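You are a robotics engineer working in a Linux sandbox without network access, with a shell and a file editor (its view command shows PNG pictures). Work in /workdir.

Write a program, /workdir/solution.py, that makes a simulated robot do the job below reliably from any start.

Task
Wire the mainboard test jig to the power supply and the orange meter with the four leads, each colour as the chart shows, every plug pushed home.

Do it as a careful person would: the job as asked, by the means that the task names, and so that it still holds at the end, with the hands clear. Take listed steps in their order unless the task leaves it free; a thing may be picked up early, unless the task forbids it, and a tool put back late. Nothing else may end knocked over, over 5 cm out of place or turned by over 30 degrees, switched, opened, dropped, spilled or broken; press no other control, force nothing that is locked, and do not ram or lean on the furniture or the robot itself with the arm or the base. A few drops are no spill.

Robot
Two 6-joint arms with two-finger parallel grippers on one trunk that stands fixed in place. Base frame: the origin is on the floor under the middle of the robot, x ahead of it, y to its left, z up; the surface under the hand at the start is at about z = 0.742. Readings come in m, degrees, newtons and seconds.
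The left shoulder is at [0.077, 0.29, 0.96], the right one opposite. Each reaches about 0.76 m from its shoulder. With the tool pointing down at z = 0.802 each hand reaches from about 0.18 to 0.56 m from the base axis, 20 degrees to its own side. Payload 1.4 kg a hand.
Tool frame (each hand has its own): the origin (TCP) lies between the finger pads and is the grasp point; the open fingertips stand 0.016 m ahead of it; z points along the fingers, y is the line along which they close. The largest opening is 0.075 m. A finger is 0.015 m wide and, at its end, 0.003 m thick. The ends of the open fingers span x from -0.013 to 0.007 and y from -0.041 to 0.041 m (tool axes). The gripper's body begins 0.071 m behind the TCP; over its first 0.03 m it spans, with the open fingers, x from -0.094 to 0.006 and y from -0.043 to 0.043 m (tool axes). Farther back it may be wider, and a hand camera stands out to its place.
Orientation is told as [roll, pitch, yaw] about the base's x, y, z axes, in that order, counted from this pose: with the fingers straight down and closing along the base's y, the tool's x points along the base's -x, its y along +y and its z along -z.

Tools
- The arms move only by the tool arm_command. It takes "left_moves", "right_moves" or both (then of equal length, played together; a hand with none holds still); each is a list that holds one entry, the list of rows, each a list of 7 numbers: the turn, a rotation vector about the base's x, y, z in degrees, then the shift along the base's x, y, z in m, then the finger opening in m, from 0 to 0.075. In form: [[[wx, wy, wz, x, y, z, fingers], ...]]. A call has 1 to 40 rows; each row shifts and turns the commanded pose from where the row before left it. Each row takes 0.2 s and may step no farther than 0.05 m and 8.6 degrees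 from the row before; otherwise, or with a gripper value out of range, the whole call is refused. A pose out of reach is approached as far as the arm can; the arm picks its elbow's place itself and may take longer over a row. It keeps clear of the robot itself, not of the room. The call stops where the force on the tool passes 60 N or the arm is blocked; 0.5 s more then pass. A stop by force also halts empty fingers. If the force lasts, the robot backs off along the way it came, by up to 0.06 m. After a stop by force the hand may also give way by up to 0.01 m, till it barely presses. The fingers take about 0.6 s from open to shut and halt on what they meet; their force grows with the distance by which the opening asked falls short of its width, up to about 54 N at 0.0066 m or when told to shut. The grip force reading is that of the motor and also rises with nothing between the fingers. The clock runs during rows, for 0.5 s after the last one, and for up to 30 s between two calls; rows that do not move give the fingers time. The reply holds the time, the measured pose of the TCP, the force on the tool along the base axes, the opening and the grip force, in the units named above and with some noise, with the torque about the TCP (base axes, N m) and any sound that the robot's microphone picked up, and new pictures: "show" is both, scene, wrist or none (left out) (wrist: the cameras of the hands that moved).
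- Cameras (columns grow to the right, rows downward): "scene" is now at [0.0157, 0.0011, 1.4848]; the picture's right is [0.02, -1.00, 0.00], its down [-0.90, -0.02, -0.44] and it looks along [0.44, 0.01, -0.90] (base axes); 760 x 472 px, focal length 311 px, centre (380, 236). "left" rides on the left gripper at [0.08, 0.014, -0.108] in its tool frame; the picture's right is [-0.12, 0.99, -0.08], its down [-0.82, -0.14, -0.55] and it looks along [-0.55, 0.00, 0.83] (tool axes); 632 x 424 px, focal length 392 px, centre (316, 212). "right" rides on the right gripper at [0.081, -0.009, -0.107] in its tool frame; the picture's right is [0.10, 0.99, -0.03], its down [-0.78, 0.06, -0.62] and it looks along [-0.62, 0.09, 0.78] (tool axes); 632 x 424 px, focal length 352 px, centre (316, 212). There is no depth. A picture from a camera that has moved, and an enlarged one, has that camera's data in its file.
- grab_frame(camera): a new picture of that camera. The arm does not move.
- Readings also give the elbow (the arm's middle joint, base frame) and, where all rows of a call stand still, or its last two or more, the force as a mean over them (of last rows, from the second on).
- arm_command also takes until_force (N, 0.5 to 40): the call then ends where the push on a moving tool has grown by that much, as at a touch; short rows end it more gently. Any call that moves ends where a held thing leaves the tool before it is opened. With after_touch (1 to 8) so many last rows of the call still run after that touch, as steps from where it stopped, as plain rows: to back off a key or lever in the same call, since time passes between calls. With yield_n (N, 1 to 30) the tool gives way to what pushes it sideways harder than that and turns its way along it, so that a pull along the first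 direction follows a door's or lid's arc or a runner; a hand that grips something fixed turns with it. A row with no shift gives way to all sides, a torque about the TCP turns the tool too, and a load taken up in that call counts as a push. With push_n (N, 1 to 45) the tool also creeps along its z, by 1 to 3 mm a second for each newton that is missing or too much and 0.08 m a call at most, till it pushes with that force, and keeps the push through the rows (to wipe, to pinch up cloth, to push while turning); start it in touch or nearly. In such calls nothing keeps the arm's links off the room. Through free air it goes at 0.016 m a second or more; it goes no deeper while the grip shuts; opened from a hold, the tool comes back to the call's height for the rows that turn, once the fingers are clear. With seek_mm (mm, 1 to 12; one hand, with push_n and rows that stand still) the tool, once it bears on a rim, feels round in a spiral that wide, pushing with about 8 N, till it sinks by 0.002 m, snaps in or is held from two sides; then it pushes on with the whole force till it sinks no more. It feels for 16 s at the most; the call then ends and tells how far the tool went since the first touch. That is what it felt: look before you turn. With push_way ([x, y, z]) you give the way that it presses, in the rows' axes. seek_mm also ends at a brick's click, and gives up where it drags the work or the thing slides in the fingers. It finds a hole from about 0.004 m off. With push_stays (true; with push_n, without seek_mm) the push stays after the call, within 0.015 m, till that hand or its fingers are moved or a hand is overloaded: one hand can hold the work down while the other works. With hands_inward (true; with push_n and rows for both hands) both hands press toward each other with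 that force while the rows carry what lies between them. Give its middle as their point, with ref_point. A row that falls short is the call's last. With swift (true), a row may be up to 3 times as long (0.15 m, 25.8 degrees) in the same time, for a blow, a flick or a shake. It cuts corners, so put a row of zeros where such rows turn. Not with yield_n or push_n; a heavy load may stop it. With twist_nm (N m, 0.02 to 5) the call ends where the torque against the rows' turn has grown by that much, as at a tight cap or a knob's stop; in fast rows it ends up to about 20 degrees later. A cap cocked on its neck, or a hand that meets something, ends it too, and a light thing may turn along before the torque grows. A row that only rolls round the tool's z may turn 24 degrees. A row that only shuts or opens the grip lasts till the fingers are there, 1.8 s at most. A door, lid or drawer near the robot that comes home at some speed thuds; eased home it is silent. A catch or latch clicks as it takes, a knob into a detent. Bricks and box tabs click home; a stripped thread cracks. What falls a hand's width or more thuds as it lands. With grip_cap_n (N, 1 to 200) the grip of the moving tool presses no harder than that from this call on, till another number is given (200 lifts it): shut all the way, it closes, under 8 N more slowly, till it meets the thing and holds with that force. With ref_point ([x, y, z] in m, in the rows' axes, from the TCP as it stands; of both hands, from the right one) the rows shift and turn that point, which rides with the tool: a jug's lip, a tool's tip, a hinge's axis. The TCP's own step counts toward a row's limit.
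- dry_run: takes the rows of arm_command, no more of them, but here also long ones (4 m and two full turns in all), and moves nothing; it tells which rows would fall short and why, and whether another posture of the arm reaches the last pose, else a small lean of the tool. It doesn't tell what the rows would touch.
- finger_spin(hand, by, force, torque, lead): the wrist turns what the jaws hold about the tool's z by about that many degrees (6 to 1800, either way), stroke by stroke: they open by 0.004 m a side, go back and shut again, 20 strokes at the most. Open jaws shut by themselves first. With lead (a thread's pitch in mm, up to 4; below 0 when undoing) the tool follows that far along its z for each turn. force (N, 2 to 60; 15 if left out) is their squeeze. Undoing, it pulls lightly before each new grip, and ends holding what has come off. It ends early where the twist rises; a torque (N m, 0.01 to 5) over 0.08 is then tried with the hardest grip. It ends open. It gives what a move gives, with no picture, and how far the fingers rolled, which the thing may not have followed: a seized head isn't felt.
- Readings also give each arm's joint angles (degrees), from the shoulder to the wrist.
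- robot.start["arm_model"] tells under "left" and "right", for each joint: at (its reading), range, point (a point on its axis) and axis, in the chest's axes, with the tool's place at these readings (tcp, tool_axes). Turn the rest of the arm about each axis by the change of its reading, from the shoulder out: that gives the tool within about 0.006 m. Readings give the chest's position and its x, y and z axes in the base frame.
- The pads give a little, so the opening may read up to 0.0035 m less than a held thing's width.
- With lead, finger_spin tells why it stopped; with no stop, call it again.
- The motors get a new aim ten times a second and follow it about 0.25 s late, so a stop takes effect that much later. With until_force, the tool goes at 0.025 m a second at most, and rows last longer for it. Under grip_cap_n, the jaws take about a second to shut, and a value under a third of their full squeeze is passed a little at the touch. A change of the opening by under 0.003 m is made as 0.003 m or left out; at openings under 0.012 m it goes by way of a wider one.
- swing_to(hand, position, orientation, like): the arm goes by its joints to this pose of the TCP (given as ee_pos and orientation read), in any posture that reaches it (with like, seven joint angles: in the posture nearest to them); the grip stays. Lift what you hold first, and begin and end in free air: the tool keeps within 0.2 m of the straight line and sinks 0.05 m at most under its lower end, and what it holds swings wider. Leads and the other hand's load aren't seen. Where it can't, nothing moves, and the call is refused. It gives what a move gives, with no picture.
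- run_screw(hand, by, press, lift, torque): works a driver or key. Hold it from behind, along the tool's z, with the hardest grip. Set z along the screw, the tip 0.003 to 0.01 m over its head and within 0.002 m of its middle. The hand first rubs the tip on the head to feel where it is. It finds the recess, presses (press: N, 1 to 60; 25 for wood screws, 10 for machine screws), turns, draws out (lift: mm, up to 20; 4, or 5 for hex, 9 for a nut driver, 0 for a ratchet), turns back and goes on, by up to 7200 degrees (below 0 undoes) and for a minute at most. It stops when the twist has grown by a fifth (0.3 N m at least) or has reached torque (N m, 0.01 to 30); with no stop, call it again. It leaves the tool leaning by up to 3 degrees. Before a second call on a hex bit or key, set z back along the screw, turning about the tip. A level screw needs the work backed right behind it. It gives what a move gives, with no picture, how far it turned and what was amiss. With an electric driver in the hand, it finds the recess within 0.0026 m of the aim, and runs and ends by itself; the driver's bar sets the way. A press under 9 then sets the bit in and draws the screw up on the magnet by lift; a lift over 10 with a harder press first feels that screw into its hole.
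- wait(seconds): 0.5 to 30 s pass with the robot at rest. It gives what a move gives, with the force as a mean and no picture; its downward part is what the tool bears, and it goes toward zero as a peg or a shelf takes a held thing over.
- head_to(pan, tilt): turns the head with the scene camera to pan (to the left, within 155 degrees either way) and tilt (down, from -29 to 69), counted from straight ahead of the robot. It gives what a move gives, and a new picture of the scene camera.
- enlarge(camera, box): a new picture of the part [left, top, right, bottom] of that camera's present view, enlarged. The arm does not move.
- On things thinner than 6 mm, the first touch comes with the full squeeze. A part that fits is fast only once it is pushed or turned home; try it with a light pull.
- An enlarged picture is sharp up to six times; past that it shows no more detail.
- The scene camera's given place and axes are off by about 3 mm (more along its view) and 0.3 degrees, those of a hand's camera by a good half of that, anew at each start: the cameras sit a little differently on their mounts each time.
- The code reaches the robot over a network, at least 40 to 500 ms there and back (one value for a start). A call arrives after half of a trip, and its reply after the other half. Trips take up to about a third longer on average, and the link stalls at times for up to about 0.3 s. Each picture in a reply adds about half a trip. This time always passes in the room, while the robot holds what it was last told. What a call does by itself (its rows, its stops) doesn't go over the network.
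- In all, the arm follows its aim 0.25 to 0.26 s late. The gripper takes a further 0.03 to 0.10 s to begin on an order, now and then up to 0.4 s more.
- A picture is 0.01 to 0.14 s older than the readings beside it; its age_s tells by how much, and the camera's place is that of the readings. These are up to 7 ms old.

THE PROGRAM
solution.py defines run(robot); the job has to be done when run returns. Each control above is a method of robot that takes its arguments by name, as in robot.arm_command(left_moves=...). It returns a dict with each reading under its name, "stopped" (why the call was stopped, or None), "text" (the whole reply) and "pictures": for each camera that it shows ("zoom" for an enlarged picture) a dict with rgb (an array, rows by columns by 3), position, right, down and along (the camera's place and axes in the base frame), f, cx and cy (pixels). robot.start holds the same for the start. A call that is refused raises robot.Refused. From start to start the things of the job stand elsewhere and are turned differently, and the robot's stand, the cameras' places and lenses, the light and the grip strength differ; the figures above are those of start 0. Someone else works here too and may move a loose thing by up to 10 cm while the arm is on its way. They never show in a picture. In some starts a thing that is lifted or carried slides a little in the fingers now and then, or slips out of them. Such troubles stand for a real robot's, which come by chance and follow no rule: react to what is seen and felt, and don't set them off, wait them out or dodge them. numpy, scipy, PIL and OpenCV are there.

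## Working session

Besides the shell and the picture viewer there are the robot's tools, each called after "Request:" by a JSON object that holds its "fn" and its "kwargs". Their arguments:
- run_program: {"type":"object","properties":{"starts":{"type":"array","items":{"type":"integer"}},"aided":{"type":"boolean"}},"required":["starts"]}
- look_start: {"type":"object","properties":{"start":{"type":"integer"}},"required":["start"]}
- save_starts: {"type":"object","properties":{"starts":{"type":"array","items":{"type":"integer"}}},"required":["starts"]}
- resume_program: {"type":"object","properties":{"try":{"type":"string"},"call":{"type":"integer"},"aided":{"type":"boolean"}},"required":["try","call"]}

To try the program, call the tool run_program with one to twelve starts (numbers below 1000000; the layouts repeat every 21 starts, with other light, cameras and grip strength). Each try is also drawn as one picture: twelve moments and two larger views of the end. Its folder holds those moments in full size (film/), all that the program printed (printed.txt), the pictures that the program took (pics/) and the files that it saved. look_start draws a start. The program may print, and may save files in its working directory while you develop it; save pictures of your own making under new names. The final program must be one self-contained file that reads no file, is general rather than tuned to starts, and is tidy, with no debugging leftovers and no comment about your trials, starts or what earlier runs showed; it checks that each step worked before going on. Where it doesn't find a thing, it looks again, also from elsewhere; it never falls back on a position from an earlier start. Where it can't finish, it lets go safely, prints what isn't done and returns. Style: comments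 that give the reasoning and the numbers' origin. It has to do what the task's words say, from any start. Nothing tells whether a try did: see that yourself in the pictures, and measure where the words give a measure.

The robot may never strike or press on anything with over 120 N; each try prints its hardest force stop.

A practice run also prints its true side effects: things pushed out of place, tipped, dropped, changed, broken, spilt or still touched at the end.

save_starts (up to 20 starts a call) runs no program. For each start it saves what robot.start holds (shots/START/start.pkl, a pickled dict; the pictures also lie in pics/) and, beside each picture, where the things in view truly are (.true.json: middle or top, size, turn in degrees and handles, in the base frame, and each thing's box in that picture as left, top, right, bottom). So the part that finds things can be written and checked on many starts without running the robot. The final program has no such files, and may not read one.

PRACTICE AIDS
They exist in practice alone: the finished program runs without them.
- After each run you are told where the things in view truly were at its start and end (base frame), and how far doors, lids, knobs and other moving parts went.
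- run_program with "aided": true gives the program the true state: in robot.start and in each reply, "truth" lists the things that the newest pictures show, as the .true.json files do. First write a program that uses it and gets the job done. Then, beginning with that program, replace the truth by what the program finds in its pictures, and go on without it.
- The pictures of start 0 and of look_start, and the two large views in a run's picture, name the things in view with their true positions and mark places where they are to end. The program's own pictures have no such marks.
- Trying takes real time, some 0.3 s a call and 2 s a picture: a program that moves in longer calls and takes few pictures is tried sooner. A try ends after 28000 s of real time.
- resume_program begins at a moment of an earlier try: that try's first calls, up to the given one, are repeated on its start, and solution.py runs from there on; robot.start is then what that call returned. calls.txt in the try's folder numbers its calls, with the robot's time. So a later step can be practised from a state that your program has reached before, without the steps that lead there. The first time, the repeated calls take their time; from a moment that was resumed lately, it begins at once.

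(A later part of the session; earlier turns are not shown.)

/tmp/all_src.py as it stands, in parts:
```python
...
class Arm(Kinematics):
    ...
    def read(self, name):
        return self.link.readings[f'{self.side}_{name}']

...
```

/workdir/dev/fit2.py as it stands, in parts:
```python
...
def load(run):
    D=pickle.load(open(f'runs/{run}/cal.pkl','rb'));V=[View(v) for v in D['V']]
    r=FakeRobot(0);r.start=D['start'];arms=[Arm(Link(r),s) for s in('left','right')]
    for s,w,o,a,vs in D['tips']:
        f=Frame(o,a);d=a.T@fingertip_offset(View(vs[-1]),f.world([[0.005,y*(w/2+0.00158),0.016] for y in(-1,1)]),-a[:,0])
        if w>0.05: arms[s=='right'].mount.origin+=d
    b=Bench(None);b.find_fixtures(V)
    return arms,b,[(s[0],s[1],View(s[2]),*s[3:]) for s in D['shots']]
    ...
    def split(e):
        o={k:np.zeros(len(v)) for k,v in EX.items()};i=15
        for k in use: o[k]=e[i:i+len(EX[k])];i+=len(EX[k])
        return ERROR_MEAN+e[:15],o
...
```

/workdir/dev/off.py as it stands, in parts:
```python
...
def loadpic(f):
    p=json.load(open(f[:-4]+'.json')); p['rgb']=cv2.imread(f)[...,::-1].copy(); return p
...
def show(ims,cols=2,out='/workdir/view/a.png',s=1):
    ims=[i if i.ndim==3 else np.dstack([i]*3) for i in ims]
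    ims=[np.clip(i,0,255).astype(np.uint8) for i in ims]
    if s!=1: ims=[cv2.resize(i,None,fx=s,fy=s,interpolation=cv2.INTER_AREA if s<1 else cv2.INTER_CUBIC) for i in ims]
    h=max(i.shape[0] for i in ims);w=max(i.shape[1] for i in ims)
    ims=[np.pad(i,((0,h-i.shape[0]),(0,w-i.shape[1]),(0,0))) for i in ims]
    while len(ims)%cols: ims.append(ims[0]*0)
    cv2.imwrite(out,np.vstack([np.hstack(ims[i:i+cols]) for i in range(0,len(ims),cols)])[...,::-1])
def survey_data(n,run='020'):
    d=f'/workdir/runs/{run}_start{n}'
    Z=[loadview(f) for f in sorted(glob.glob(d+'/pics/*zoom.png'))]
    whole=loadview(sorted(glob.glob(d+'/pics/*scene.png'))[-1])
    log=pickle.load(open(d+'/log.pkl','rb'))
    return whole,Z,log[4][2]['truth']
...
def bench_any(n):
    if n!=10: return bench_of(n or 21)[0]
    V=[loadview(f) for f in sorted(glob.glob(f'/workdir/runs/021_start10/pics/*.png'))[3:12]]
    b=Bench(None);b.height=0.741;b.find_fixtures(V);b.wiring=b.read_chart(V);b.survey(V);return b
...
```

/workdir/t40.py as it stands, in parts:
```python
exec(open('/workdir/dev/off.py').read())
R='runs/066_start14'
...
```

View /workdir/view/a.png

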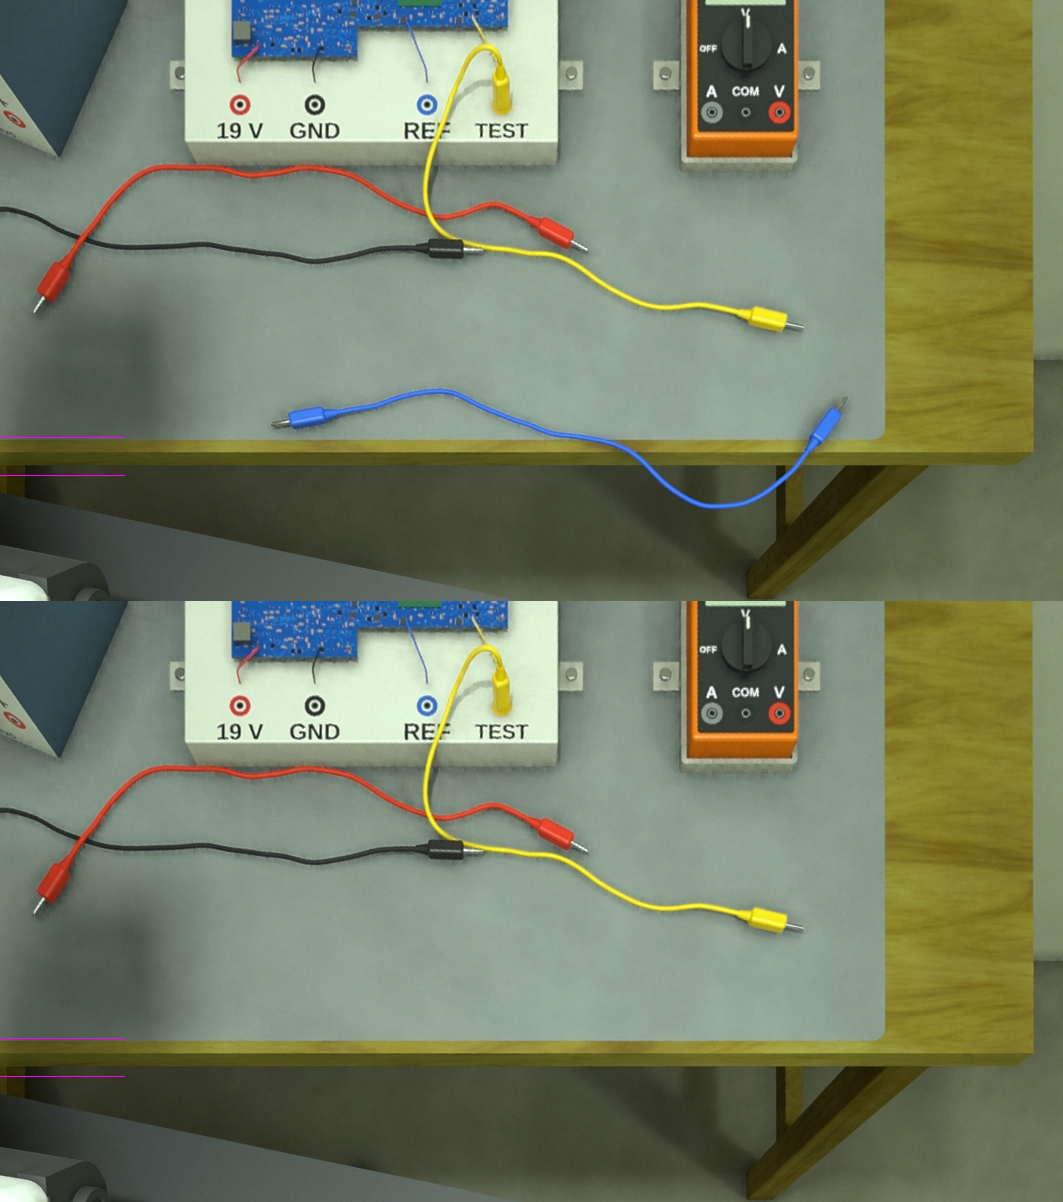

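```bash
cd /workdir && cat t27.py; cat > t41.py <<'E'
import re,glob,sys,numpy as np
rows=[]
for R in sorted(sum([glob.glob('runs/%s_*'%r) for r in sys.argv[1:]],[])):
    t=open(R+'/printed.txt').read()
    for seg in re.split(r'KEPT ',t):
        m=re.search(r'\n(supply \S+|jig [\w ]+?|meter \w+) (red|black|blue|yellow) \[.*?\] \((.*)\)',seg)
        g=re.search(r'grip (\S+)',seg)
        if m and g and 'press' in seg:
            rows.append((R[5:],seg[:3],m[1],m[3],float(g[1])*1e3,seg.count('rolls'),'snap' in seg,seg.count('brace True'),seg.count('brace False'),seg.count('press')))
for d in ('jig','supply','meter'):
    for lo,hi in ((0,11.3),(11.3,13),(13,20)):
        r=[x for x in rows if x[2].startswith(d) and lo<=x[4]<hi]
        print(d,lo,hi,len(r),'snap',sum(x[6] for x in r),'brace',sum(x[7]>0 for x in r),sum(x[8]>0 for x in r))
for x in rows:
    if x[4]>11.6 or x[7] or x[8] or not x[6]: print(x)
E
python3 t41.py 059 060 061 062 063 064 065 066
```

```text
import sys,re,glob,numpy as np
def parse(pat):
    rows=[]
    for R in sorted(glob.glob(pat)):
        cur=None
        for l in open(R+'/printed.txt'):
            m=re.match(r"((?:jig|supply|meter) .*) (red|black|blue|yellow) \[.*\('(left|right)', .*array\(\[(.*)\]\)",l)
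            if m: cur=dict(R=R.split('start')[1],name=m[1],side=m[3],ax=float(m[4].split(',')[0]),P=[],snap=None,pushes=0); rows.append(cur)
            elif cur and l.startswith('    press'): cur['P'].append([float(x) for x in re.findall(r'-?\d+\.?\d*',l)])
            elif cur and 'heard snap' in l and cur['snap'] is None: cur['snap']=len(cur['P'])
            elif cur and l.startswith('    rolls'): cur['pushes']+=1; cur['p0']=len(cur['P']); cur['rolls']=l.split()[1:]
            elif l.startswith('KEPT'):
                if cur: cur['s']=l.split()[1]
                cur=None
    return [r for r in rows if r['P']]
pc=lambda x:np.percentile(x,[10,50,90,100]).round(1)
if __name__=='__main__':
  for run in sys.argv[1:]:
    rows=parse('runs/%s_start*'%run)
    for dev in ('jig','supply','meter'):
        rs=[r for r in rows if dev in r['name']]
        lands=[sum(p[0]==-4 and p[3]==0 for p in r['P']) for r in rs]
        ok=[r for r in rs if r['snap'] is not None and 'p0' in r and r['snap']>=r['p0']]
        Q=[np.array(r['P'])[r['p0']:r['snap']+1] for r in ok]
        print(run,dev,len(rs),'ok',len(ok),'lands',np.bincount(lands),'presses',pc([len(r['P']) for r in rs]),'steps',pc([len(q) for q in Q]),'ax',pc([-q[:,8].min() for q in Q]),'lat',pc([np.abs(q[:,10]).max() for q in Q]),'dz',pc([q[0,7]-q[:,7].min() for q in Q]))
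        print('    ',[(r['R'],r['s'],n) for r,n in zip(rs,lands) if n>=4])
jig 0 11.3 142 snap 141 brace 0 0
jig 11.3 13 0 snap 0 brace 0 0
jig 13 20 0 snap 0 brace 0 0
supply 0 11.3 73 snap 65 brace 8 2
supply 11.3 13 0 snap 0 brace 0 0
supply 13 20 7 snap 4 brace 1 2
meter 0 11.3 83 snap 70 brace 0 0
meter 11.3 13 0 snap 0 brace 0 0
meter 13 20 0 snap 0 brace 0 0
('060_start72', '   ', 'supply -', "'right', 0.7, array([-0.64,  0.  ,  0.77])", 10.200000000000001, 4, False, 2, 0, 49)
('061_start72', '   ', 'supply -', "'right', 0.7, array([-0.64,  0.  ,  0.77])", 10.200000000000001, 2, False, 1, 0, 36)
('062_start72', '   ', 'supply -', "'right', 0.7, array([-0.64,  0.  ,  0.77])", 10.200000000000001, 2, True, 1, 0, 39)
('063_start72', 's7 ', 'supply +', "'right', 0.4, array([-0.77,  0.  ,  0.64])", 13.799999999999999, 2, True, 1, 0, 39)
('063_start84', 's7 ', 'supply +', "'right', 0.0, array([-0.87,  0.  ,  0.5 ])", 10.5, 4, False, 2, 0, 37)
('063_start84', 's10', 'supply -', "'right', 0.1, array([-0.64,  0.  ,  0.77])", 10.5, 2, True, 1, 0, 24)
('063_start87', 's7 ', 'meter V', "'right', 0.0, array([0.87, 0.  , 0.48])", 10.4, 1, False, 0, 0, 35)
('063_start87', 's10', 'meter V', "'right', 0.1, array([0.87, 0.  , 0.48])", 10.4, 1, False, 0, 0, 46)
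('063_start87', 's11', 'meter V', "'right', 0.1, array([0.87, 0.  , 0.48])", 10.4, 2, False, 0, 0, 50)
('063_start87', 's13', 'meter V', "'right', 0.1, array([0.87, 0.  , 0.48])", 10.4, 2, False, 0, 0, 34)
('063_start87', 's19', 'meter V', "'right', 0.1, array([0.87, 0.  , 0.48])", 10.4, 3, False, 0, 0, 49)
('063_start88', 's9 ', 'meter COM', "'right', 0.1, array([-0.64,  0.  ,  0.77])", 10.3, 4, False, 0, 0, 138)
('063_start89', 's5 ', 'supply +', "'left', 0.0, array([-0.64,  0.  ,  0.77])", 10.200000000000001, 5, False, 0, 0, 154)
('063_start89', 's6 ', 'supply +', "'left', 0.0, array([-0.64,  0.  ,  0.77])", 10.200000000000001, 1, False, 0, 0, 28)
('063_start92', 's9 ', 'supply -', "'left', 0.0, array([0.96, 0.  , 0.29])", 10.8, 2, True, 0, 1, 23)
('063_start92', 's12', 'supply +', "'left', 1.4, array([0.96, 0.  , 0.29])", 10.7, 2, True, 0, 1, 45)
('064_start85', 's0 ', 'meter COM', "'right', 0.0, array([0.87, 0.  , 0.48])", 10.4, 0, False, 0, 0, 492)
('064_start87', 's0 ', 'meter COM', "'right', 0.0, array([0.87, 0.  , 0.48])", 10.4, 0, False, 0, 0, 865)
('064_start88', 's0 ', 'meter COM', "'right', 0.0, array([0.87, 0.  , 0.48])", 10.3, 0, False, 0, 0, 553)
('064_start89', 's0 ', 'meter COM', "'right', 0.3, array([-0.64,  0.  ,  0.77])", 10.200000000000001, 0, False, 0, 0, 444)
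('064_start90', 's0 ', 'meter COM', "'right', 0.3, array([-0.64,  0.  ,  0.77])", 10.9, 0, False, 0, 0, 454)
('064_start91', 's0 ', 'meter COM', "'right', 0.2, array([-0.64,  0.  ,  0.77])", 11.0, 0, False, 0, 0, 469)
('064_start93', 's0 ', 'meter COM', "'right', 0.0, array([0.87, 0.  , 0.48])", 10.200000000000001, 0, False, 0, 0, 1004)
('065_start105', 's8 ', 'supply -', "'right', 0.0, array([0.96, 0.  , 0.29])", 14.8, 1, False, 0, 0, 32)
('065_start108', 's6 ', 'supply -', "'left', 0.0, array([-0.64,  0.  ,  0.77])", 15.0, 1, True, 0, 0, 47)
('065_start110', 's3 ', 'jig REF', "'right', 0.0, array([0.87, 0.  , 0.48])", 10.200000000000001, 2, False, 0, 0, 48)
('065_start112', 's6 ', 'supply +', "'right', 0.0, array([-0.64,  0.  ,  0.77])", 11.1, 2, True, 1, 0, 30)
('065_start112', 's7 ', 'supply -', "'right', 0.0, array([-0.64,  0.  ,  0.77])", 11.1, 2, True, 1, 0, 37)
('065_start113', 's14', 'supply +', "'right', 0.0, array([-0.77,  0.  ,  0.64])", 10.7, 2, True, 1, 0, 43)
('065_start89', 's5 ', 'supply +', "'left', 0.0, array([-0.64,  0.  ,  0.77])", 10.200000000000001, 2, False, 0, 0, 48)
('066_start11', 's8 ', 'supply +', "'left', 0.1, array([-0.64,  0.  ,  0.77])", 13.700000000000001, 5, False, 0, 2, 92)
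('066_start11', 's9 ', 'supply +', "'left', 0.0, array([-0.64,  0.  ,  0.77])", 14.1, 5, False, 0, 2, 89)
('066_start13', 's6 ', 'supply +', "'left', 0.0, array([-0.64,  0.  ,  0.77])", 14.4, 1, True, 0, 0, 46)
('066_start15', 's8 ', 'supply -', "'left', 0.0, array([-0.64,  0.  ,  0.77])", 10.8, 1, False, 0, 0, 58)
('066_start16', 's7 ', 'supply -', "'left', 0.0, array([-0.64,  0.  ,  0.77])", 10.4, 3, False, 0, 0, 111)
('066_start16', 's8 ', 'supply -', "'left', 0.0, array([-0.64,  0.  ,  0.77])", 14.5, 1, True, 0, 0, 41)
```

```bash
cd /workdir && cat tr.sh; grep -v '^    press\|^   task\|^  touch\|dangle' runs/066_start11/printed.txt | cut -c1-170 | sed -n 5,200p
```

```text
# tr.sh RUN fromKEPT toKEPT [cols]
awk "/KEPT $2 /{f=1} /KEPT $3 /{f=0} f" $1/printed.txt | grep -v "^ *$\|task\|dangle" | sed 's/    press //; s/  */ /g; s/\[ /[/g; s/\. / /g; s/\.\]/]/g; s/ \]/]/g' | cut -c1-100 | awk -v n=${4:-3} '{printf "%s%s", $0, (NR%n?" || ":"\n")}'; echo
KEPT s0 at call 98 t 0 cpu 26
jig TEST yellow [ 0.37 -0.09] ('right', 0.0, array([0.87, 0.  , 0.48]))
  grip 0.0103 [ 0.8 -2.6 -0.5] [-1.7, -0.4, 3.3]
  ring yellow 0.81 [ 0.  -1.9  0. ] [ 0.5 -1.8 -0.3]
    rolls -8.0 6.0
  [151] heard snap stopped None
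KEPT s1 at call 163 t 0 cpu 41
jig GND black [ 0.17 -0.18] ('left', 0.1, array([-0.64,  0.  ,  0.77]))
  grip 0.0103 [ 0.9 -2.3  0.3] [-1.3, 3.6, 4.0]
  ring plain 0.91 [-1.8 -1.4  0. ] [-1.6 -1.2 -0.7]
    rolls -8.0 6.0
  [221] heard snap stopped None
KEPT s2 at call 233 t 0 cpu 52
jig 19 V red [-0.26 -0.12] ('left', 0.0, array([0.87, 0.  , 0.48]))
  grip 0.0103 [-1.4  1.6 -0.6] [-0.3, -1.4, 3.2]
  [249] heard thud stopped None
  ring red 0.84 [-0.3  0.4  0. ] [-0.1  0.4 -0.2]
    rolls -8.0 6.0
  [287] heard snap stopped None
KEPT s3 at call 299 t 0 cpu 63
jig REF blue [-0.22 -0.15] None
  stage left 12.37 0.057 [-0.189 -0.159  0.014 -0.108] -26 14
  grip 0.0019 [-0.7  0.   0.8] [0.3, 0.5, 1.8]
KEPT s4 at call 336 t 0 cpu 70
jig REF blue [-0.01 -0.12] ('right', 0.4, array([-0.64,  0.  ,  0.77]))
  grip 0.0103 [ 1.8 -0.2 -0.9] [-2.3, -2.6, 5.4]
  ring blue 0.69 [-0.8  0.6  0. ] [-0.7  0.6 -0.3]
    rolls -4.0 4.0
  [452] heard snap stopped None
KEPT s5 at call 464 t 0 cpu 79
supply - black [-0.31 -0.19] None
  stage left 5.74 0 [-0.308 -0.187 -0.188 -0.142] 70 90
  grip 0.0103 [ 1.4  0.4 -0.2] [-0.2, -0.6, 1.4]
KEPT s6 at call 502 t 0 cpu 86
supply - black [-0.19 -0.14] ('right', 0.0, array([-0.64,  0.  ,  0.77]))
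  grip 0.0103 [ 1.1  0.7 -0.8] [-0.7, -2.2, 3.6]
  ring plain 0.86 [ 0.9 -1.3 -1.3] [ 1.2 -1.  -1.3]
    rolls -12.0 20.0
  [559] heard snap stopped None
KEPT s7 at call 571 t 0 cpu 92
supply + red [-0.33 -0.07] None
  stage left 6.94 0 [-0.328 -0.07  -0.094 -0.106] 210 -70
  grip 0.0103 [-4.8 -4.6  7.3] [-0.1, 0.1, 2.3]
KEPT s8 at call 607 t 0 cpu 97
supply + red [-0.1  -0.11] ('left', 0.1, array([-0.64,  0.  ,  0.77]))
  grip 0.0137 [ 1.8 -1.7 -0.8] [0.3, 2.7, 1.3]
  ring red 0.82 [ 0.4 -0.6  0.1] [ 0.4 -0.5  0.1]
    rolls -20.0 20.0
    gap -1.0 -0.9999606363777537 [ 59.  83.  -8. 107.  -2.  15.] [-0.0252  0.0694  0.1189]
    brace False
    rolls -20.0 20.0
    rolls -20.0 20.0
    gap -1.0 -0.9999322501773118 [ 55.  82.  -8. 107.  -2.  58.] [0.0202 0.0547 0.1189]
    brace False
    rolls -20.0 20.0
    rolls -20.0 20.0
KEPT s9 at call 745 t 0 cpu 107
UNSEEN ['supply +']
supply + red [-0.18 -0.03] ('left', 0.0, array([-0.64,  0.  ,  0.77]))
  grip 0.0141 [ 2.8 -0.  -0.1] [-2.3, -0.6, 1.9]
  ring red 0.77 [ 2.  -2.1 -0.8] [ 1.9 -2.2 -0.7]
    rolls -20.0 20.0
    gap -1.0 -0.9999982216057614 [ 59.  83.  -8. 106.  -2. -26.] [0.0127 0.0873 0.1189]
    brace False
    rolls -20.0 20.0
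    rolls -20.0 20.0
    gap -1.0 -0.9998113655298121 [ 58.  83.  -8. 107.  -0.  42.] [-0.0268  0.0653  0.1189]
    brace False
    rolls -20.0 20.0
    rolls -20.0 20.0
KEPT s10 at call 880 t 0 cpu 116
UNSEEN ['supply +']
supply + red [-0.17  0.  ] None
  rake
KEPT s11 at call 896 t 0 cpu 122
supply + red [-0.18 -0.07] ('left', 0.0, array([-0.64,  0.  ,  0.77]))
  grip 0.0103 [ 2.3 -0.8 -0.7] [-5.2, 1.1, 9.8]
  ring plain 0.66 [-15.2  12.7  19.8] [-14.2  14.4  19.3]
  ring plain 0.42 [-15.2  12.7 -19.8] [-20.4   4.2 -15.3]
  ring plain 0.74 [-15.2  12.7 -19.8] [-18.4   9.8 -18.2]
  ring red 0.56 [-0.8  0.7 -0.4] [-0.7  0.7 -0.4]
    rolls -20.0 20.0
  [952] heard snap stopped None
KEPT s12 at call 964 t 0 cpu 127
meter COM blue [ 0.3  -0.15] None
  stage right 3.18 0.037 [ 0.296 -0.144  0.321 -0.095] -81 -23
  grip 0.0015 [2.4 0.2 1. ] [1.2, -1.6, 9.9]
KEPT s13 at call 1002 t 0 cpu 133
meter COM blue [ 0.33 -0.09] ('right', 0.3, array([-0.64,  0.  ,  0.77]))
  grip 0.0103 [ 1.9 -1.2 -0.4] [-2.4, 1.2, 2.6]
  ring plain 0.69 [  1.5 -19.9   0. ] [  2.3 -18.7  -4.5]
  ring plain 0.65 [-6.5 18.9  0. ] [-7.3 15.8  6.5]
  ring plain 0.63 [-2.5 -0.2  0. ] [-2.4 -0.1 -0.4]
    rolls -6.0 8.0
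  [1061] heard snap stopped None
KEPT s14 at call 1073 t 0 cpu 139
meter V yellow [ 0.31 -0.17] ('right', 0.0, array([0.87, 0.  , 0.48]))
  grip 0.0103 [ 1.5 -0.8 -0. ] [-1.0, -1.7, 2.3]
  ring red 0.82 [-0.2 -0.6  0. ] [ 0.  -0.2 -0.3]
    rolls -8.0 6.0
  [1126] heard snap stopped None
KEPT s15 at call 1138 t 0 cpu 144
All eight plugs are home.
                                                                                                                                                                          
```

```bash
cd /workdir && grep -h -B3 "^  grip 0.01[2-9]" runs/06[3-6]_*/printed.txt | grep -v "task\|touch" | cut -c1-120; cat > t42.py <<'E'
exec(open('/workdir/dev/off.py').read())
import re
def pics_between(R,a,b):
    t=open(R+'/printed.txt').read()
    c0,c1=[int(re.search(r'KEPT s%d at call (\d+)'%s,t)[1]) for s in (a,b)]
    L=pickle.load(open(R+'/log.pkl','rb'))
    fs=sorted(glob.glob(R+"/pics/*.png"),key=lambda f:int(os.path.basename(f).split("_")[0]))
    calls=[i for i,(n,k,r) in enumerate(L) for c in r.get('pictures',{})]
    fs=fs[len(fs)-len(calls):]
    return [f for f,c in zip(fs,calls) if c0<c<=c1]
if __name__=='__main__':
    ims=[]
    for R,s in (('063_start72',7),('065_start105',8),('065_start108',6),('066_start11',8),('066_start11',9),('066_start11',11),('066_start13',6),('066_start16',8)):
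        f=[f for f in pics_between('runs/'+R,s,s+1) if 'left' in f or 'right' in f][0]
        im=loadpic(f)['rgb'][100:360,170:470].copy(); cv2.putText(im,R+' s%d'%s,(3,15),0,0.5,(255,0,255),1); ims.append(im)
    show(ims,4,s=1.3)
E
python3 t42.py
```

```text
supply + red [-0.27 -0.17] ('right', 0.4, array([-0.77,  0.  ,  0.64]))
  grip 0.0138 [-0.2  0.3 -0.6] [-4.1, -6.3, 5.9]
--
meter V yellow [ 0.31 -0.04] ('right', 0.0, array([-0.64,  0.  ,  0.77]))
  grip 0.0144 [ 3.2 -0.1  2.2] [-0.2, 0.4, 0.1]
--
meter V yellow [ 0.31 -0.05] ('right', 0.0, array([-0.64,  0.  ,  0.77]))
  grip 0.0144 [ 3.4 -0.6  0.6] [-1.7, 1.3, -0.1]
--
supply - black [-0.05 -0.18] ('right', 0.0, array([0.96, 0.  , 0.29]))
  grip 0.0148 [-0.4  0.3  0.1] [-0.9, -1.0, 1.1]
--
supply - black [-0.28 -0.13] ('left', 0.0, array([-0.64,  0.  ,  0.77]))
  grip 0.015 [ 2.6  0.5 -0.7] [-1.5, -1.3, -0.6]
--
supply + red [-0.28 -0.14] None
  stage left 5.77 0 [-0.276 -0.144 -0.332 -0.124] 84 44
  grip 0.0136 [-2.1 -0.4 -0.7] [-1.2, 1.8, 9.0]
--
supply + red [-0.28 -0.15] None
  stage left 5.69 0 [-0.276 -0.146 -0.35  -0.118] 80 40
  grip 0.0136 [-1.9  0.6 -0.4] [-0.8, 0.1, 5.3]
--
supply + red [-0.28 -0.15] None
  stage left 5.52 0 [-0.276 -0.147 -0.327 -0.11 ] 77 17
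  grip 0.0136 [-0.5 -0.3 -0.8] [-1.2, 0.1, 8.6]
--
supply + red [-0.28 -0.15] None
  stage left 6.39 0 [-0.276 -0.146 -0.327 -0.116] 73 33
  grip 0.0136 [ 0.   0.  -0.4] [-0.3, 1.2, 4.8]
--
supply + red [-0.28 -0.15] None
  stage left 5.34 0 [-0.276 -0.147 -0.338 -0.117] 72 32
  grip 0.0136 [-0.1  0.2 -0.7] [-2.5, 0.5, 8.2]
--
supply + red [-0.28 -0.15] None
  stage left 4.87 0 [-0.277 -0.148 -0.346 -0.124] 72 32
  grip 0.0136 [-3.1 -0.3 -0.3] [-0.3, 0.3, 4.7]
--
supply + red [-0.28 -0.15] None
  stage left 5.91 0 [-0.278 -0.152 -0.324 -0.113] 70 30
  grip 0.0136 [ 0.4  0.1 -0.9] [-2.1, 0.9, 7.6]
--
supply + red [-0.28 -0.15] ('left', 0.0, array([-0.64,  0.  ,  0.77]))
  grip 0.0132 [4.3 2.7 1.9] [0.7, -0.3, 5.0]
--
supply + red [-0.1  -0.11] ('left', 0.1, array([-0.64,  0.  ,  0.77]))
  grip 0.0137 [ 1.8 -1.7 -0.8] [0.3, 2.7, 1.3]
--
supply + red [-0.18 -0.03] ('left', 0.0, array([-0.64,  0.  ,  0.77]))
  grip 0.0141 [ 2.8 -0.  -0.1] [-2.3, -0.6, 1.9]
--
supply + red [-0.22 -0.09] ('left', 0.0, array([-0.64,  0.  ,  0.77]))
  grip 0.0144 [ 1.6  1.2 -0.5] [-1.6, 1.0, 2.0]
--
supply - black [-0.21 -0.07] ('left', 0.0, array([-0.64,  0.  ,  0.77]))
  grip 0.0145 [ 1.2 -0.1  2.9] [1.0, 0.4, 0.5]
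--
jig REF blue [-0.01 -0.13] None
  stage left 2.75 0 [-0.013 -0.126  0.033 -0.156] 297 -3
  grip 0.0144 [-0.   0.4 -1.7] [-4.3, 1.9, 5.6]
```

View /workdir/view/a.png

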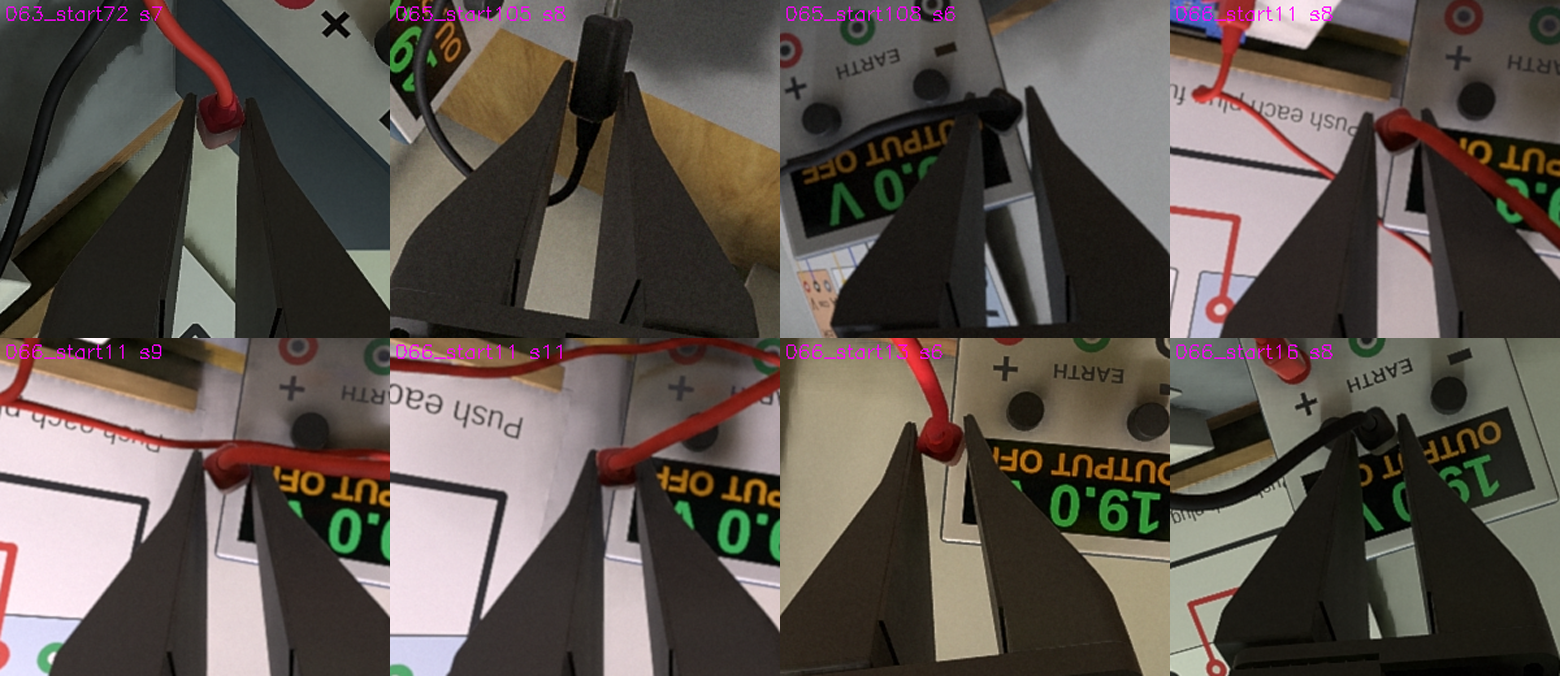

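```bash
cd /workdir && bash tr.sh runs/066_start11 s8 s9 3 | tail -28; bash tr.sh runs/066_start11 s9 s10 3 | tail -30;  bash tr.sh runs/066_start11 s11 s12 3 | tail -8
```

```text
[3.1 0.6 -1.6] 2.5 0 [3.8 -0 -0.8] [-1 -0 -0] || [3.1 0.6 -0.2] 2.5 0 [4.5 -0 -0.4] [-2 -1 -2] || [3.1 0.6 1.2] 2.5 0 [5.1 0.3 0.6] [-1 -1 -2]
[3.1 0.6 2.6] 2.5 0 [5.3 0.4 0.9] [-2 1 -4] ||  rolls -20.0 20.0 || [5.3 0.4 0.9] 5 4 [7.1 -0.6 0.8] [-3 -0 0]
[7.1 0.4 1] 5.4 4.3 [7.8 -1.1 2.4] [-3 -1 -0] || [7.8 0 2.6] 6.4 5.1 [8.7 -1 3.6] [-8 -2 -6] || [8.7 -0.2 3.8] 7.4 6 [10.1 -1.4 3.9] [-13 -1 -11]
[10.1 -0.3 4.1] 8.2 6.6 [11 -1.8 4.1] [-18 -2 -17] || [11 -0.4 4.4] 8.3 6.4 [11.1 -1.8 4.4] [-17 -2 -17] || [11.1 -0.4 4.7] 10.4 8 [11.2 -1.9 4.8] [-18 -3 -16]
[11.2 -0.5 5.1] 14.6 11.7 [11.3 -2.2 6.2] [-21 -2 -19] || [11.3 -0.8 6.5] 18.4 14.7 [12.3 -2.8 8.1] [-27 -2 -25] || [12.3 -1.2 8.4] 20.5 16.2 [12.4 -2.4 11.1] [-22 -1 -20]
[12.1 -0.5 11.4] 1.5 0 [11.7 -0.7 11.1] [-15 -2 -23] ||  gap -1.0 -0.9999606363777537 [59 83 -8 107 -2 15] [-0.0252 0.0694 0.1189] ||  brace False
 rolls -20.0 20.0 || [11.7 -0.7 11.1] 5 4 [11.2 -1.1 13.2] [-7 -1 -4] || [11.2 -1.1 13.2] 6.2 5 [11.6 -1.1 14] [-14 -2 -11]
[11.6 -1.3 13.9] 7.6 6.1 [11.9 -1.2 15.2] [-14 -2 -12] || [11.9 -1.5 15.1] 9.3 7.4 [12.1 -1.5 16.5] [-12 -1 -10] || [12.1 -1.8 16.4] 11.4 9.1 [12.6 -1.7 18.3] [-13 -1 -8]
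[12.6 -2.2 18.2] 13.7 11 [14 -2.5 20.5] [-8 0 -4] || [13.8 -1.2 20.8] 1.5 0 [14.1 -1.9 20.7] [-11 -2 -10] ||  rolls -20.0 20.0
[13.6 -3 20.7] 5 4 [14.6 -5.2 20.3] [-3 -2 -2] || [14.6 -3 20.7] 5.8 4.6 [16.2 -6.5 19.7] [-6 -1 -7] || [16.2 -3 20.5] 6.3 5 [16.7 -5.4 20.3] [-8 -1 -8]
[16.7 -3 20.8] 7.6 6.1 [17.5 -4.6 20.1] [-6 -0 -5] || [17.5 -3 20.5] 8.9 7.1 [18.8 -5.5 20.5] [-12 -1 -11] || [18.8 -3.1 21] 10 9.5 [19.2 -4.9 21.1] [-10 -0 -12]
[19.2 -3.2 21.5] 11.6 11 [20.2 -4.2 21.3] [-11 0 -14] || [20.2 -3.2 21.5] 13.4 14.7 [22.2 -3.6 21.9] [-7 2 -9] || [22.2 -3.3 22] 13.3 16.6 [24 -3.5 22.4] [-2 2 -9]
[24 -3.4 22.4] 13.6 19 [25 -4.6 24] [-8 2 -16] || [25 -3.7 24.2] 14.8 20.8 [27.1 -4.9 24.1] [-12 3 -21] || [27.1 -3.8 24.3] 15.1 21.2 [29 -4.5 24.4] [-8 3 -18]
[29 -3.8 24.6] 16 22.4 [31.2 -4.2 24.5] [-8 3 -16] || [31.2 -3.8 24.6] 16.2 22.7 [32.5 -4.2 24.4] [-6 5 -15] || [32.5 -3.8 24.5] 18.1 25.4 [33.9 -4.6 25.1] [-8 4 -21]
[33.9 -4 25.2] 19.6 27.5 [36.1 -4.9 26] [-12 3 -28] || [39 -1.8 22.6] 1.5 0 [40.1 -0.5 21.2] [-10 -0 -9] || [40.1 -0.5 21.2] -0 3 [40.4 0.4 20.6] [-8 -2 -8]
[32.1 -0.5 21.2] -0 3 [38.2 4.4 16.8] [1 -0 2] || [24.1 -0.5 21.2] -0 3 [30.6 5.5 16.6] [0 0 1] || [16.1 -0.5 21.2] -0 3 [23 4.9 16.5] [0 0 1]
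[23 4.9 16.5] 6 6 [21.1 -3.4 19.5] [1 -1 1] || [21.1 -3.4 19.5] 1.5 1.5 [21 -3.7 20.1] [-0 -2 1] ||  gap -1.0 -0.9999322501773118 [55 82 -8 107 -2 58] [0.0202 0.0547 0.1189]
 brace False ||  rolls -20.0 20.0 || [21 -3.7 20.1] 5 4 [22.6 -7.1 19.2] [-1 -1 0]
[22.6 -3.7 19.9] 5.5 5.2 [23.5 -7.8 19.6] [-0 -1 2] || [23.5 -3.8 20.5] 6.3 6.9 [25.5 -8.2 19.6] [1 -0 1] || [25.5 -3.8 20.5] 6.4 8 [28.3 -6.5 20.3] [1 0 1]
[28.3 -3.9 20.9] 6.3 8.8 [30.4 -6.2 20.4] [0 0 -1] || [30.4 -3.9 20.9] 6.3 8.9 [31.3 -6.4 20.5] [1 1 -1] || [31.3 -4 21] 7.3 10.3 [33.5 -6.5 20.9] [2 1 -1]
[33.5 -4 21.5] 7.4 10.4 [35.2 -7 20.5] [1 1 -2] || [35.2 -4 21.1] 8 11.3 [37 -6.1 20.9] [1 0 -2] || [37 -4 21.3] 8.6 12 [38.5 -6.3 21.2] [0 1 -6]
[38.5 -4.1 21.7] 9.3 13.1 [40.1 -6.2 21.6] [-5 1 -10] || [40.1 -4.2 22] 10 14.1 [41.7 -5.4 21.9] [-1 2 -7] || [41.7 -4.2 22.1] 10.8 15.2 [42.9 -5.6 22.2] [-4 2 -8]
[42.9 -4.3 22.5] 12.2 17.1 [44 -6 23.2] [-9 1 -16] || [44 -4.5 23.6] 13.6 19 [45.4 -5.8 23.7] [-5 3 -13] || [47.3 -3.6 21.4] 1.5 0 [48.1 -2.7 19] [-1 -2 2]
 rolls -20.0 20.0 || [48.4 -2.9 19.2] 5 4 [50.8 -7.3 19.2] [-2 -1 -0] || [50.8 -3.1 20] 5.1 4.8 [53.4 -6.1 19.9] [-3 -0 -4]
[53.4 -3.2 20.5] 5 5.5 [55.4 -4.7 20.4] [-4 1 -3] || [55.7 -4 20] 1.5 0 [56.4 -4.8 20.5] [-8 2 -9] || [56.4 -4.8 20.5] -0 3 [57 -4.1 19.4] [-5 -1 1]
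[48.4 -4.8 20.5] -0 3 [54.6 -2.7 14.8] [2 1 2] || [40.4 -4.8 20.5] -0 3 [47.8 -2.2 13.8] [1 -1 2] || [32.4 -4.8 20.5] -0 3 [39.7 -1.4 13.2] [1 -0 2]
[24.4 -4.8 20.5] -0 3 [32.2 -1 12.4] [0 -1 3] || [16.4 -4.8 20.5] -0 3 [25.5 -0.6 11.5] [2 0 3] || [25.5 -0.6 11.5] 6 6 [25.1 -9.8 15.2] [1 -1 2]
[25.1 -9.8 15.2] 1.5 1.5 [25.1 -11.8 16.8] [1 -3 2] || 
[5 0 -8.6] 2.5 0 [5 -0.8 -8] [-7 -3 -5] || [5 -0.8 -8] 4 0 [5.6 -0.8 -8] [-9 -1 -3] || [3.5 0 -8.6] 0 0 [3.2 1.5 -7.2] [1 1 1]
[5 0 -8.6] 2.5 0 [5.2 -0.3 -7.4] [-4 -0 -2] || [5 0.1 -7.2] 2.5 0 [5.3 -0.3 -6.5] [-7 -3 -5] || [5.3 -0.3 -6.5] 4 0 [5.7 -0.1 -5.8] [-6 -2 0]
[3.5 0.1 -7.2] 0 0 [2.8 0.5 -4.9] [-0 -2 1] || [5 0.1 -7.2] 2.5 0 [5.2 0.4 -6.4] [-4 -1 -3] || [5 0 -5.8] 2.5 0 [5.1 0.4 -5.5] [-6 -3 -5]
[5 -0.1 -4.4] 2.5 0 [5.1 0.4 -4.3] [-5 -1 -6] || [5.1 0.4 -4.3] 4 0 [5.7 1.2 -3.2] [-4 -2 1] || [3.5 -0.1 -4.4] 0 0 [2.9 -0.2 -1.9] [1 -0 2]
[5 -0.1 -4.4] 2.5 0 [5.5 -0.4 -3.5] [-4 -1 1] || [5 0.1 -3] 2.5 0 [5.2 -0.1 -3.1] [-4 -3 -2] || [5 0.1 -1.6] 2.5 0 [5.5 -0.1 -2] [-4 -1 -1]
[5 0.2 -0.2] 2.5 0 [5.8 -0.4 -0.9] [-2 -1 -3] || [5 0.3 1.2] 2.5 0 [6.3 -0.6 0.2] [-2 -2 -2] || [5 0.4 2.6] 2.5 0 [7.7 -0.9 0.7] [-4 -2 -5]
 rolls -20.0 20.0 || [7.7 -0.9 0.7] 5 4 [9.1 -1.8 0.8] [-1 -2 -3] || [9.1 -1 1] 5.6 4.5 [10.3 -1.9 1.8] [-6 -1 -4]
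[10.3 -1.2 1.9] 6.4 5.1 [10.8 -2.1 3.9] [-6 0 -3] || [10.8 -1.6 4] 7.6 6.1 [11 -2.3 4.8] [-11 -2 -8] || [11 -1.8 4.9] 9.4 7.5 [12.3 -2.5 5.3] [-13 -1 -12]
[12.3 -1.9 5.4] 10.6 8.5 [15 -2.1 5.6] [-15 -1 -13] || [15 -2 5.6] 10.5 8.4 [17.1 -1.4 5.9] [-13 -0 -11] || [17.1 -2 5.8] 10.9 8.7 [18.8 -0.8 6.3] [-9 4 -6]
[18.8 -2.1 6] 11.8 11.2 [20.4 0 7.2] [-11 1 -9] || [20.4 -2.2 6.7] 12.3 13.5 [22.1 -0.2 8.7] [-13 0 -15] || [22.1 -2.5 8.2] 12.7 15.9 [23.3 -0.4 10.4] [-15 1 -18]
[24.6 1.4 8.8] 1.5 0 [24.4 2.4 7.9] [-11 -2 -8] ||  gap -1.0 -0.9999982216057614 [59 83 -8 106 -2 -26] [0.0127 0.0873 0.1189] ||  brace False
 rolls -20.0 20.0 || [24.4 2.4 7.9] 5 4 [24.9 2.5 8.3] [-7 -1 -7] || [24.9 2.4 8.3] 6.1 4.8 [26.3 3 8.5] [-9 -0 -8]
[26.3 2.3 8.4] 6.7 6.4 [28 3.3 9.6] [-11 -1 -12] || [28 2.1 9.3] 7.1 7.8 [28.5 3 10] [-13 -0 -13] || [28.5 2 9.8] 8.3 9.2 [28.7 2.7 11.1] [-15 -0 -16]
[28.7 1.8 10.9] 10.2 11.2 [28.3 3.1 13.5] [-10 1 -10] || [28.3 1.3 13.1] 12.7 14 [29.2 2 15.9] [-10 2 -11] || [29.2 0.8 15.7] 14.6 18.2 [29.3 -1 20.5] [-8 2 -12]
[30.8 1.1 18.7] 1.5 0 [30.6 2.4 18.1] [-4 -2 -2] ||  rolls -20.0 20.0 || [31.3 3.7 16.5] 5 4 [34.3 -0.2 16.3] [0 -0 1]
[34.3 3.6 17.1] 5 4.8 [37.5 1.1 16.9] [-1 1 0] || [37.5 3.5 17.4] 5 5.5 [39.3 2.7 17.4] [0 0 0] || [39.3 3.5 17.5] 5.2 6.6 [40.6 3.6 18.2] [-1 1 -2]
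[40.6 3.4 18.1] 5.8 8.1 [41 3.4 19] [-4 1 -7] || [41 3.2 19] 6.8 9.5 [43 4 19.2] [-3 2 -7] || [43 3.2 19.1] 7.1 9.9 [44.2 4.5 19.3] [-5 1 -8]
[44.2 3.2 19] 8 11.2 [45.6 4.3 19.8] [-5 2 -8] || [45.6 3.1 19.5] 8.7 12.2 [47.3 4.8 19.9] [-5 1 -10] || [47.3 3.1 19.5] 9.3 13 [48.7 4.5 20.5] [-8 3 -14]
[50 6 18.9] 1.5 0 [50.1 7.4 18.3] [-6 -1 -4] || [50.1 7.4 18.3] -0 3 [50.3 7.9 17.7] [-4 -1 -0] || [42.1 7.4 18.3] -0 3 [47.8 11.9 13.3] [1 1 1]
[34.1 7.4 18.3] -0 3 [40.7 12.5 11.7] [2 -0 3] || [26.1 7.4 18.3] -0 3 [32.9 13.2 11.9] [1 2 3] || [18.1 7.4 18.3] -0 3 [24 11.8 12.7] [1 1 3]
[24 11.8 12.7] 6 6 [23 1.6 16.9] [-0 -1 1] || [23 1.6 16.9] 1.5 1.5 [23.8 0.8 17] [1 -1 1] ||  gap -1.0 -0.9998113655298121 [58 83 -8 107 -0 42] [-0.0268 0.0653 0.1189]
 brace False ||  rolls -20.0 20.0 || [23.8 0.8 17] 5 4 [27.6 -3.6 15.8] [-0 -1 -0]
[27.6 0.8 16.7] 5 4.8 [30.9 -2.8 15.9] [1 -1 1] || [30.9 0.8 16.7] 5 5.5 [34.5 -2.4 16.3] [0 -1 -0] || [34.5 0.8 17] 5 6.2 [36.5 -2.7 16.5] [0 -0 -1]
[36.5 0.7 17.2] 5.1 7.2 [38.5 -1.9 17.1] [-1 -0 -3] || [38.5 0.6 17.7] 5.3 7.4 [41.6 -1.6 17.8] [-0 2 -5] || [41.6 0.5 18.2] 5.1 7.2 [44.4 -0.4 17.7] [2 2 -1]
[44.4 0.6 17.9] 5.1 7.1 [47.5 -0.9 17.2] [-1 1 -4] || [47.5 0.6 17.5] 5 7 [48.4 -0.2 17.8] [-4 0 -8] || [49.1 0.6 16.9] 1.5 0 [49.5 0.7 16.7] [-4 1 -4]
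 rolls -20.0 20.0 || [50.5 0.8 15.9] 5 4 [52.9 -1.9 15.2] [-0 -1 0] || [52.9 0.8 15.7] 5.1 4.8 [54.6 -0.4 16.3] [-1 -0 0]
[54.6 0.6 16.5] 5.4 5.9 [56.1 -0.9 16.3] [-1 -1 -2] || [56.1 0.6 16.6] 5.8 7.2 [57.1 -1.1 17.4] [-0 -0 -1] || [57.7 -0.2 16.7] 1.5 0 [58.5 -1.1 15.8] [-1 1 4]
[58.5 -1.1 15.8] -0 3 [58.9 0.1 13.9] [1 0 4] || [50.5 -1.1 15.8] -0 3 [57 4.8 9.2] [1 0 1] || [42.5 -1.1 15.8] -0 3 [49.3 5.7 8.6] [2 1 3]
[34.5 -1.1 15.8] -0 3 [42.3 6.6 6.8] [1 1 3] || [26.5 -1.1 15.8] -0 3 [33.2 5.5 8.2] [1 1 2] || [18.5 -1.1 15.8] -0 3 [25.2 6.5 7.8] [2 1 3]
[25.2 6.5 7.8] 6 6 [24 -1.1 11.5] [-0 -1 0] || [24 -1.1 11.5] 1.5 1.5 [23 -2.7 12.8] [1 -1 2] || 
[3 -0.8 -7.3] 4 0 [3.2 -0.6 -7.3] [-4 -3 -1] || [1.6 0.2 -7.2] 0 0 [0.9 0.8 -5.5] [0 -2 -1] || [3.1 0.2 -7.2] 2.5 0 [3.2 -1 -6.3] [-6 -3 -3]
[3.1 0.7 -5.8] 2.5 0 [3.1 -0.9 -5.8] [-6 -3 -3] || [3.1 0.8 -4.4] 2.5 0 [3.2 0.2 -3.4] [-3 -3 -3] || [3.1 0.8 -3] 2.5 0 [3.3 0.3 -2.7] [-3 1 -2]
[3.1 0.7 -1.6] 2.5 0 [3.4 0.5 -2.1] [-2 0 -1] || [3.1 0.6 -0.2] 2.5 0 [4.3 0.6 -0.9] [-1 -1 -2] || [3.1 0.5 1.2] 2.5 0 [5.6 0.5 -0.3] [-3 -2 -3]
[3.1 0.4 2.6] 2.5 0 [5.5 0.5 -0.1] [-2 -1 -5] ||  rolls -20.0 20.0 || [5.5 0.5 -0.1] 5 4 [6.7 -0.2 0.3] [-6 -2 -5]
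[6.7 0.4 0.4] 5.7 4.5 [7.9 -0.4 0.5] [-6 -2 -7] || [7.9 0.4 0.7] 6.4 5.1 [10.7 -0.2 0.3] [-4 -2 -5] || [10.7 0.4 0.5] 6.3 5.1 [12.3 -0.7 0.7] [-8 -2 -8]
[12.3 0.3 0.9] 6.9 5.6 [13.4 -1 0.8] [-11 -2 -12] || [13.4 0.3 1.1] 7.9 6.3 [14.9 -1.1 1.2] [-14 -1 -14] || [14.9 0.2 1.5] 8.7 7 [15.8 -1.2 1.6] [-18 -2 -18]
 [952] heard snap stopped None || [15.8 0.1 1.9] 9.1 7 [18.6 -1.3 1.5] [-15 -2 -14] || [18.5 -0.4 1.7] 1.5 0 [18.7 0.1 0.6] [-9 -1 -6]
```

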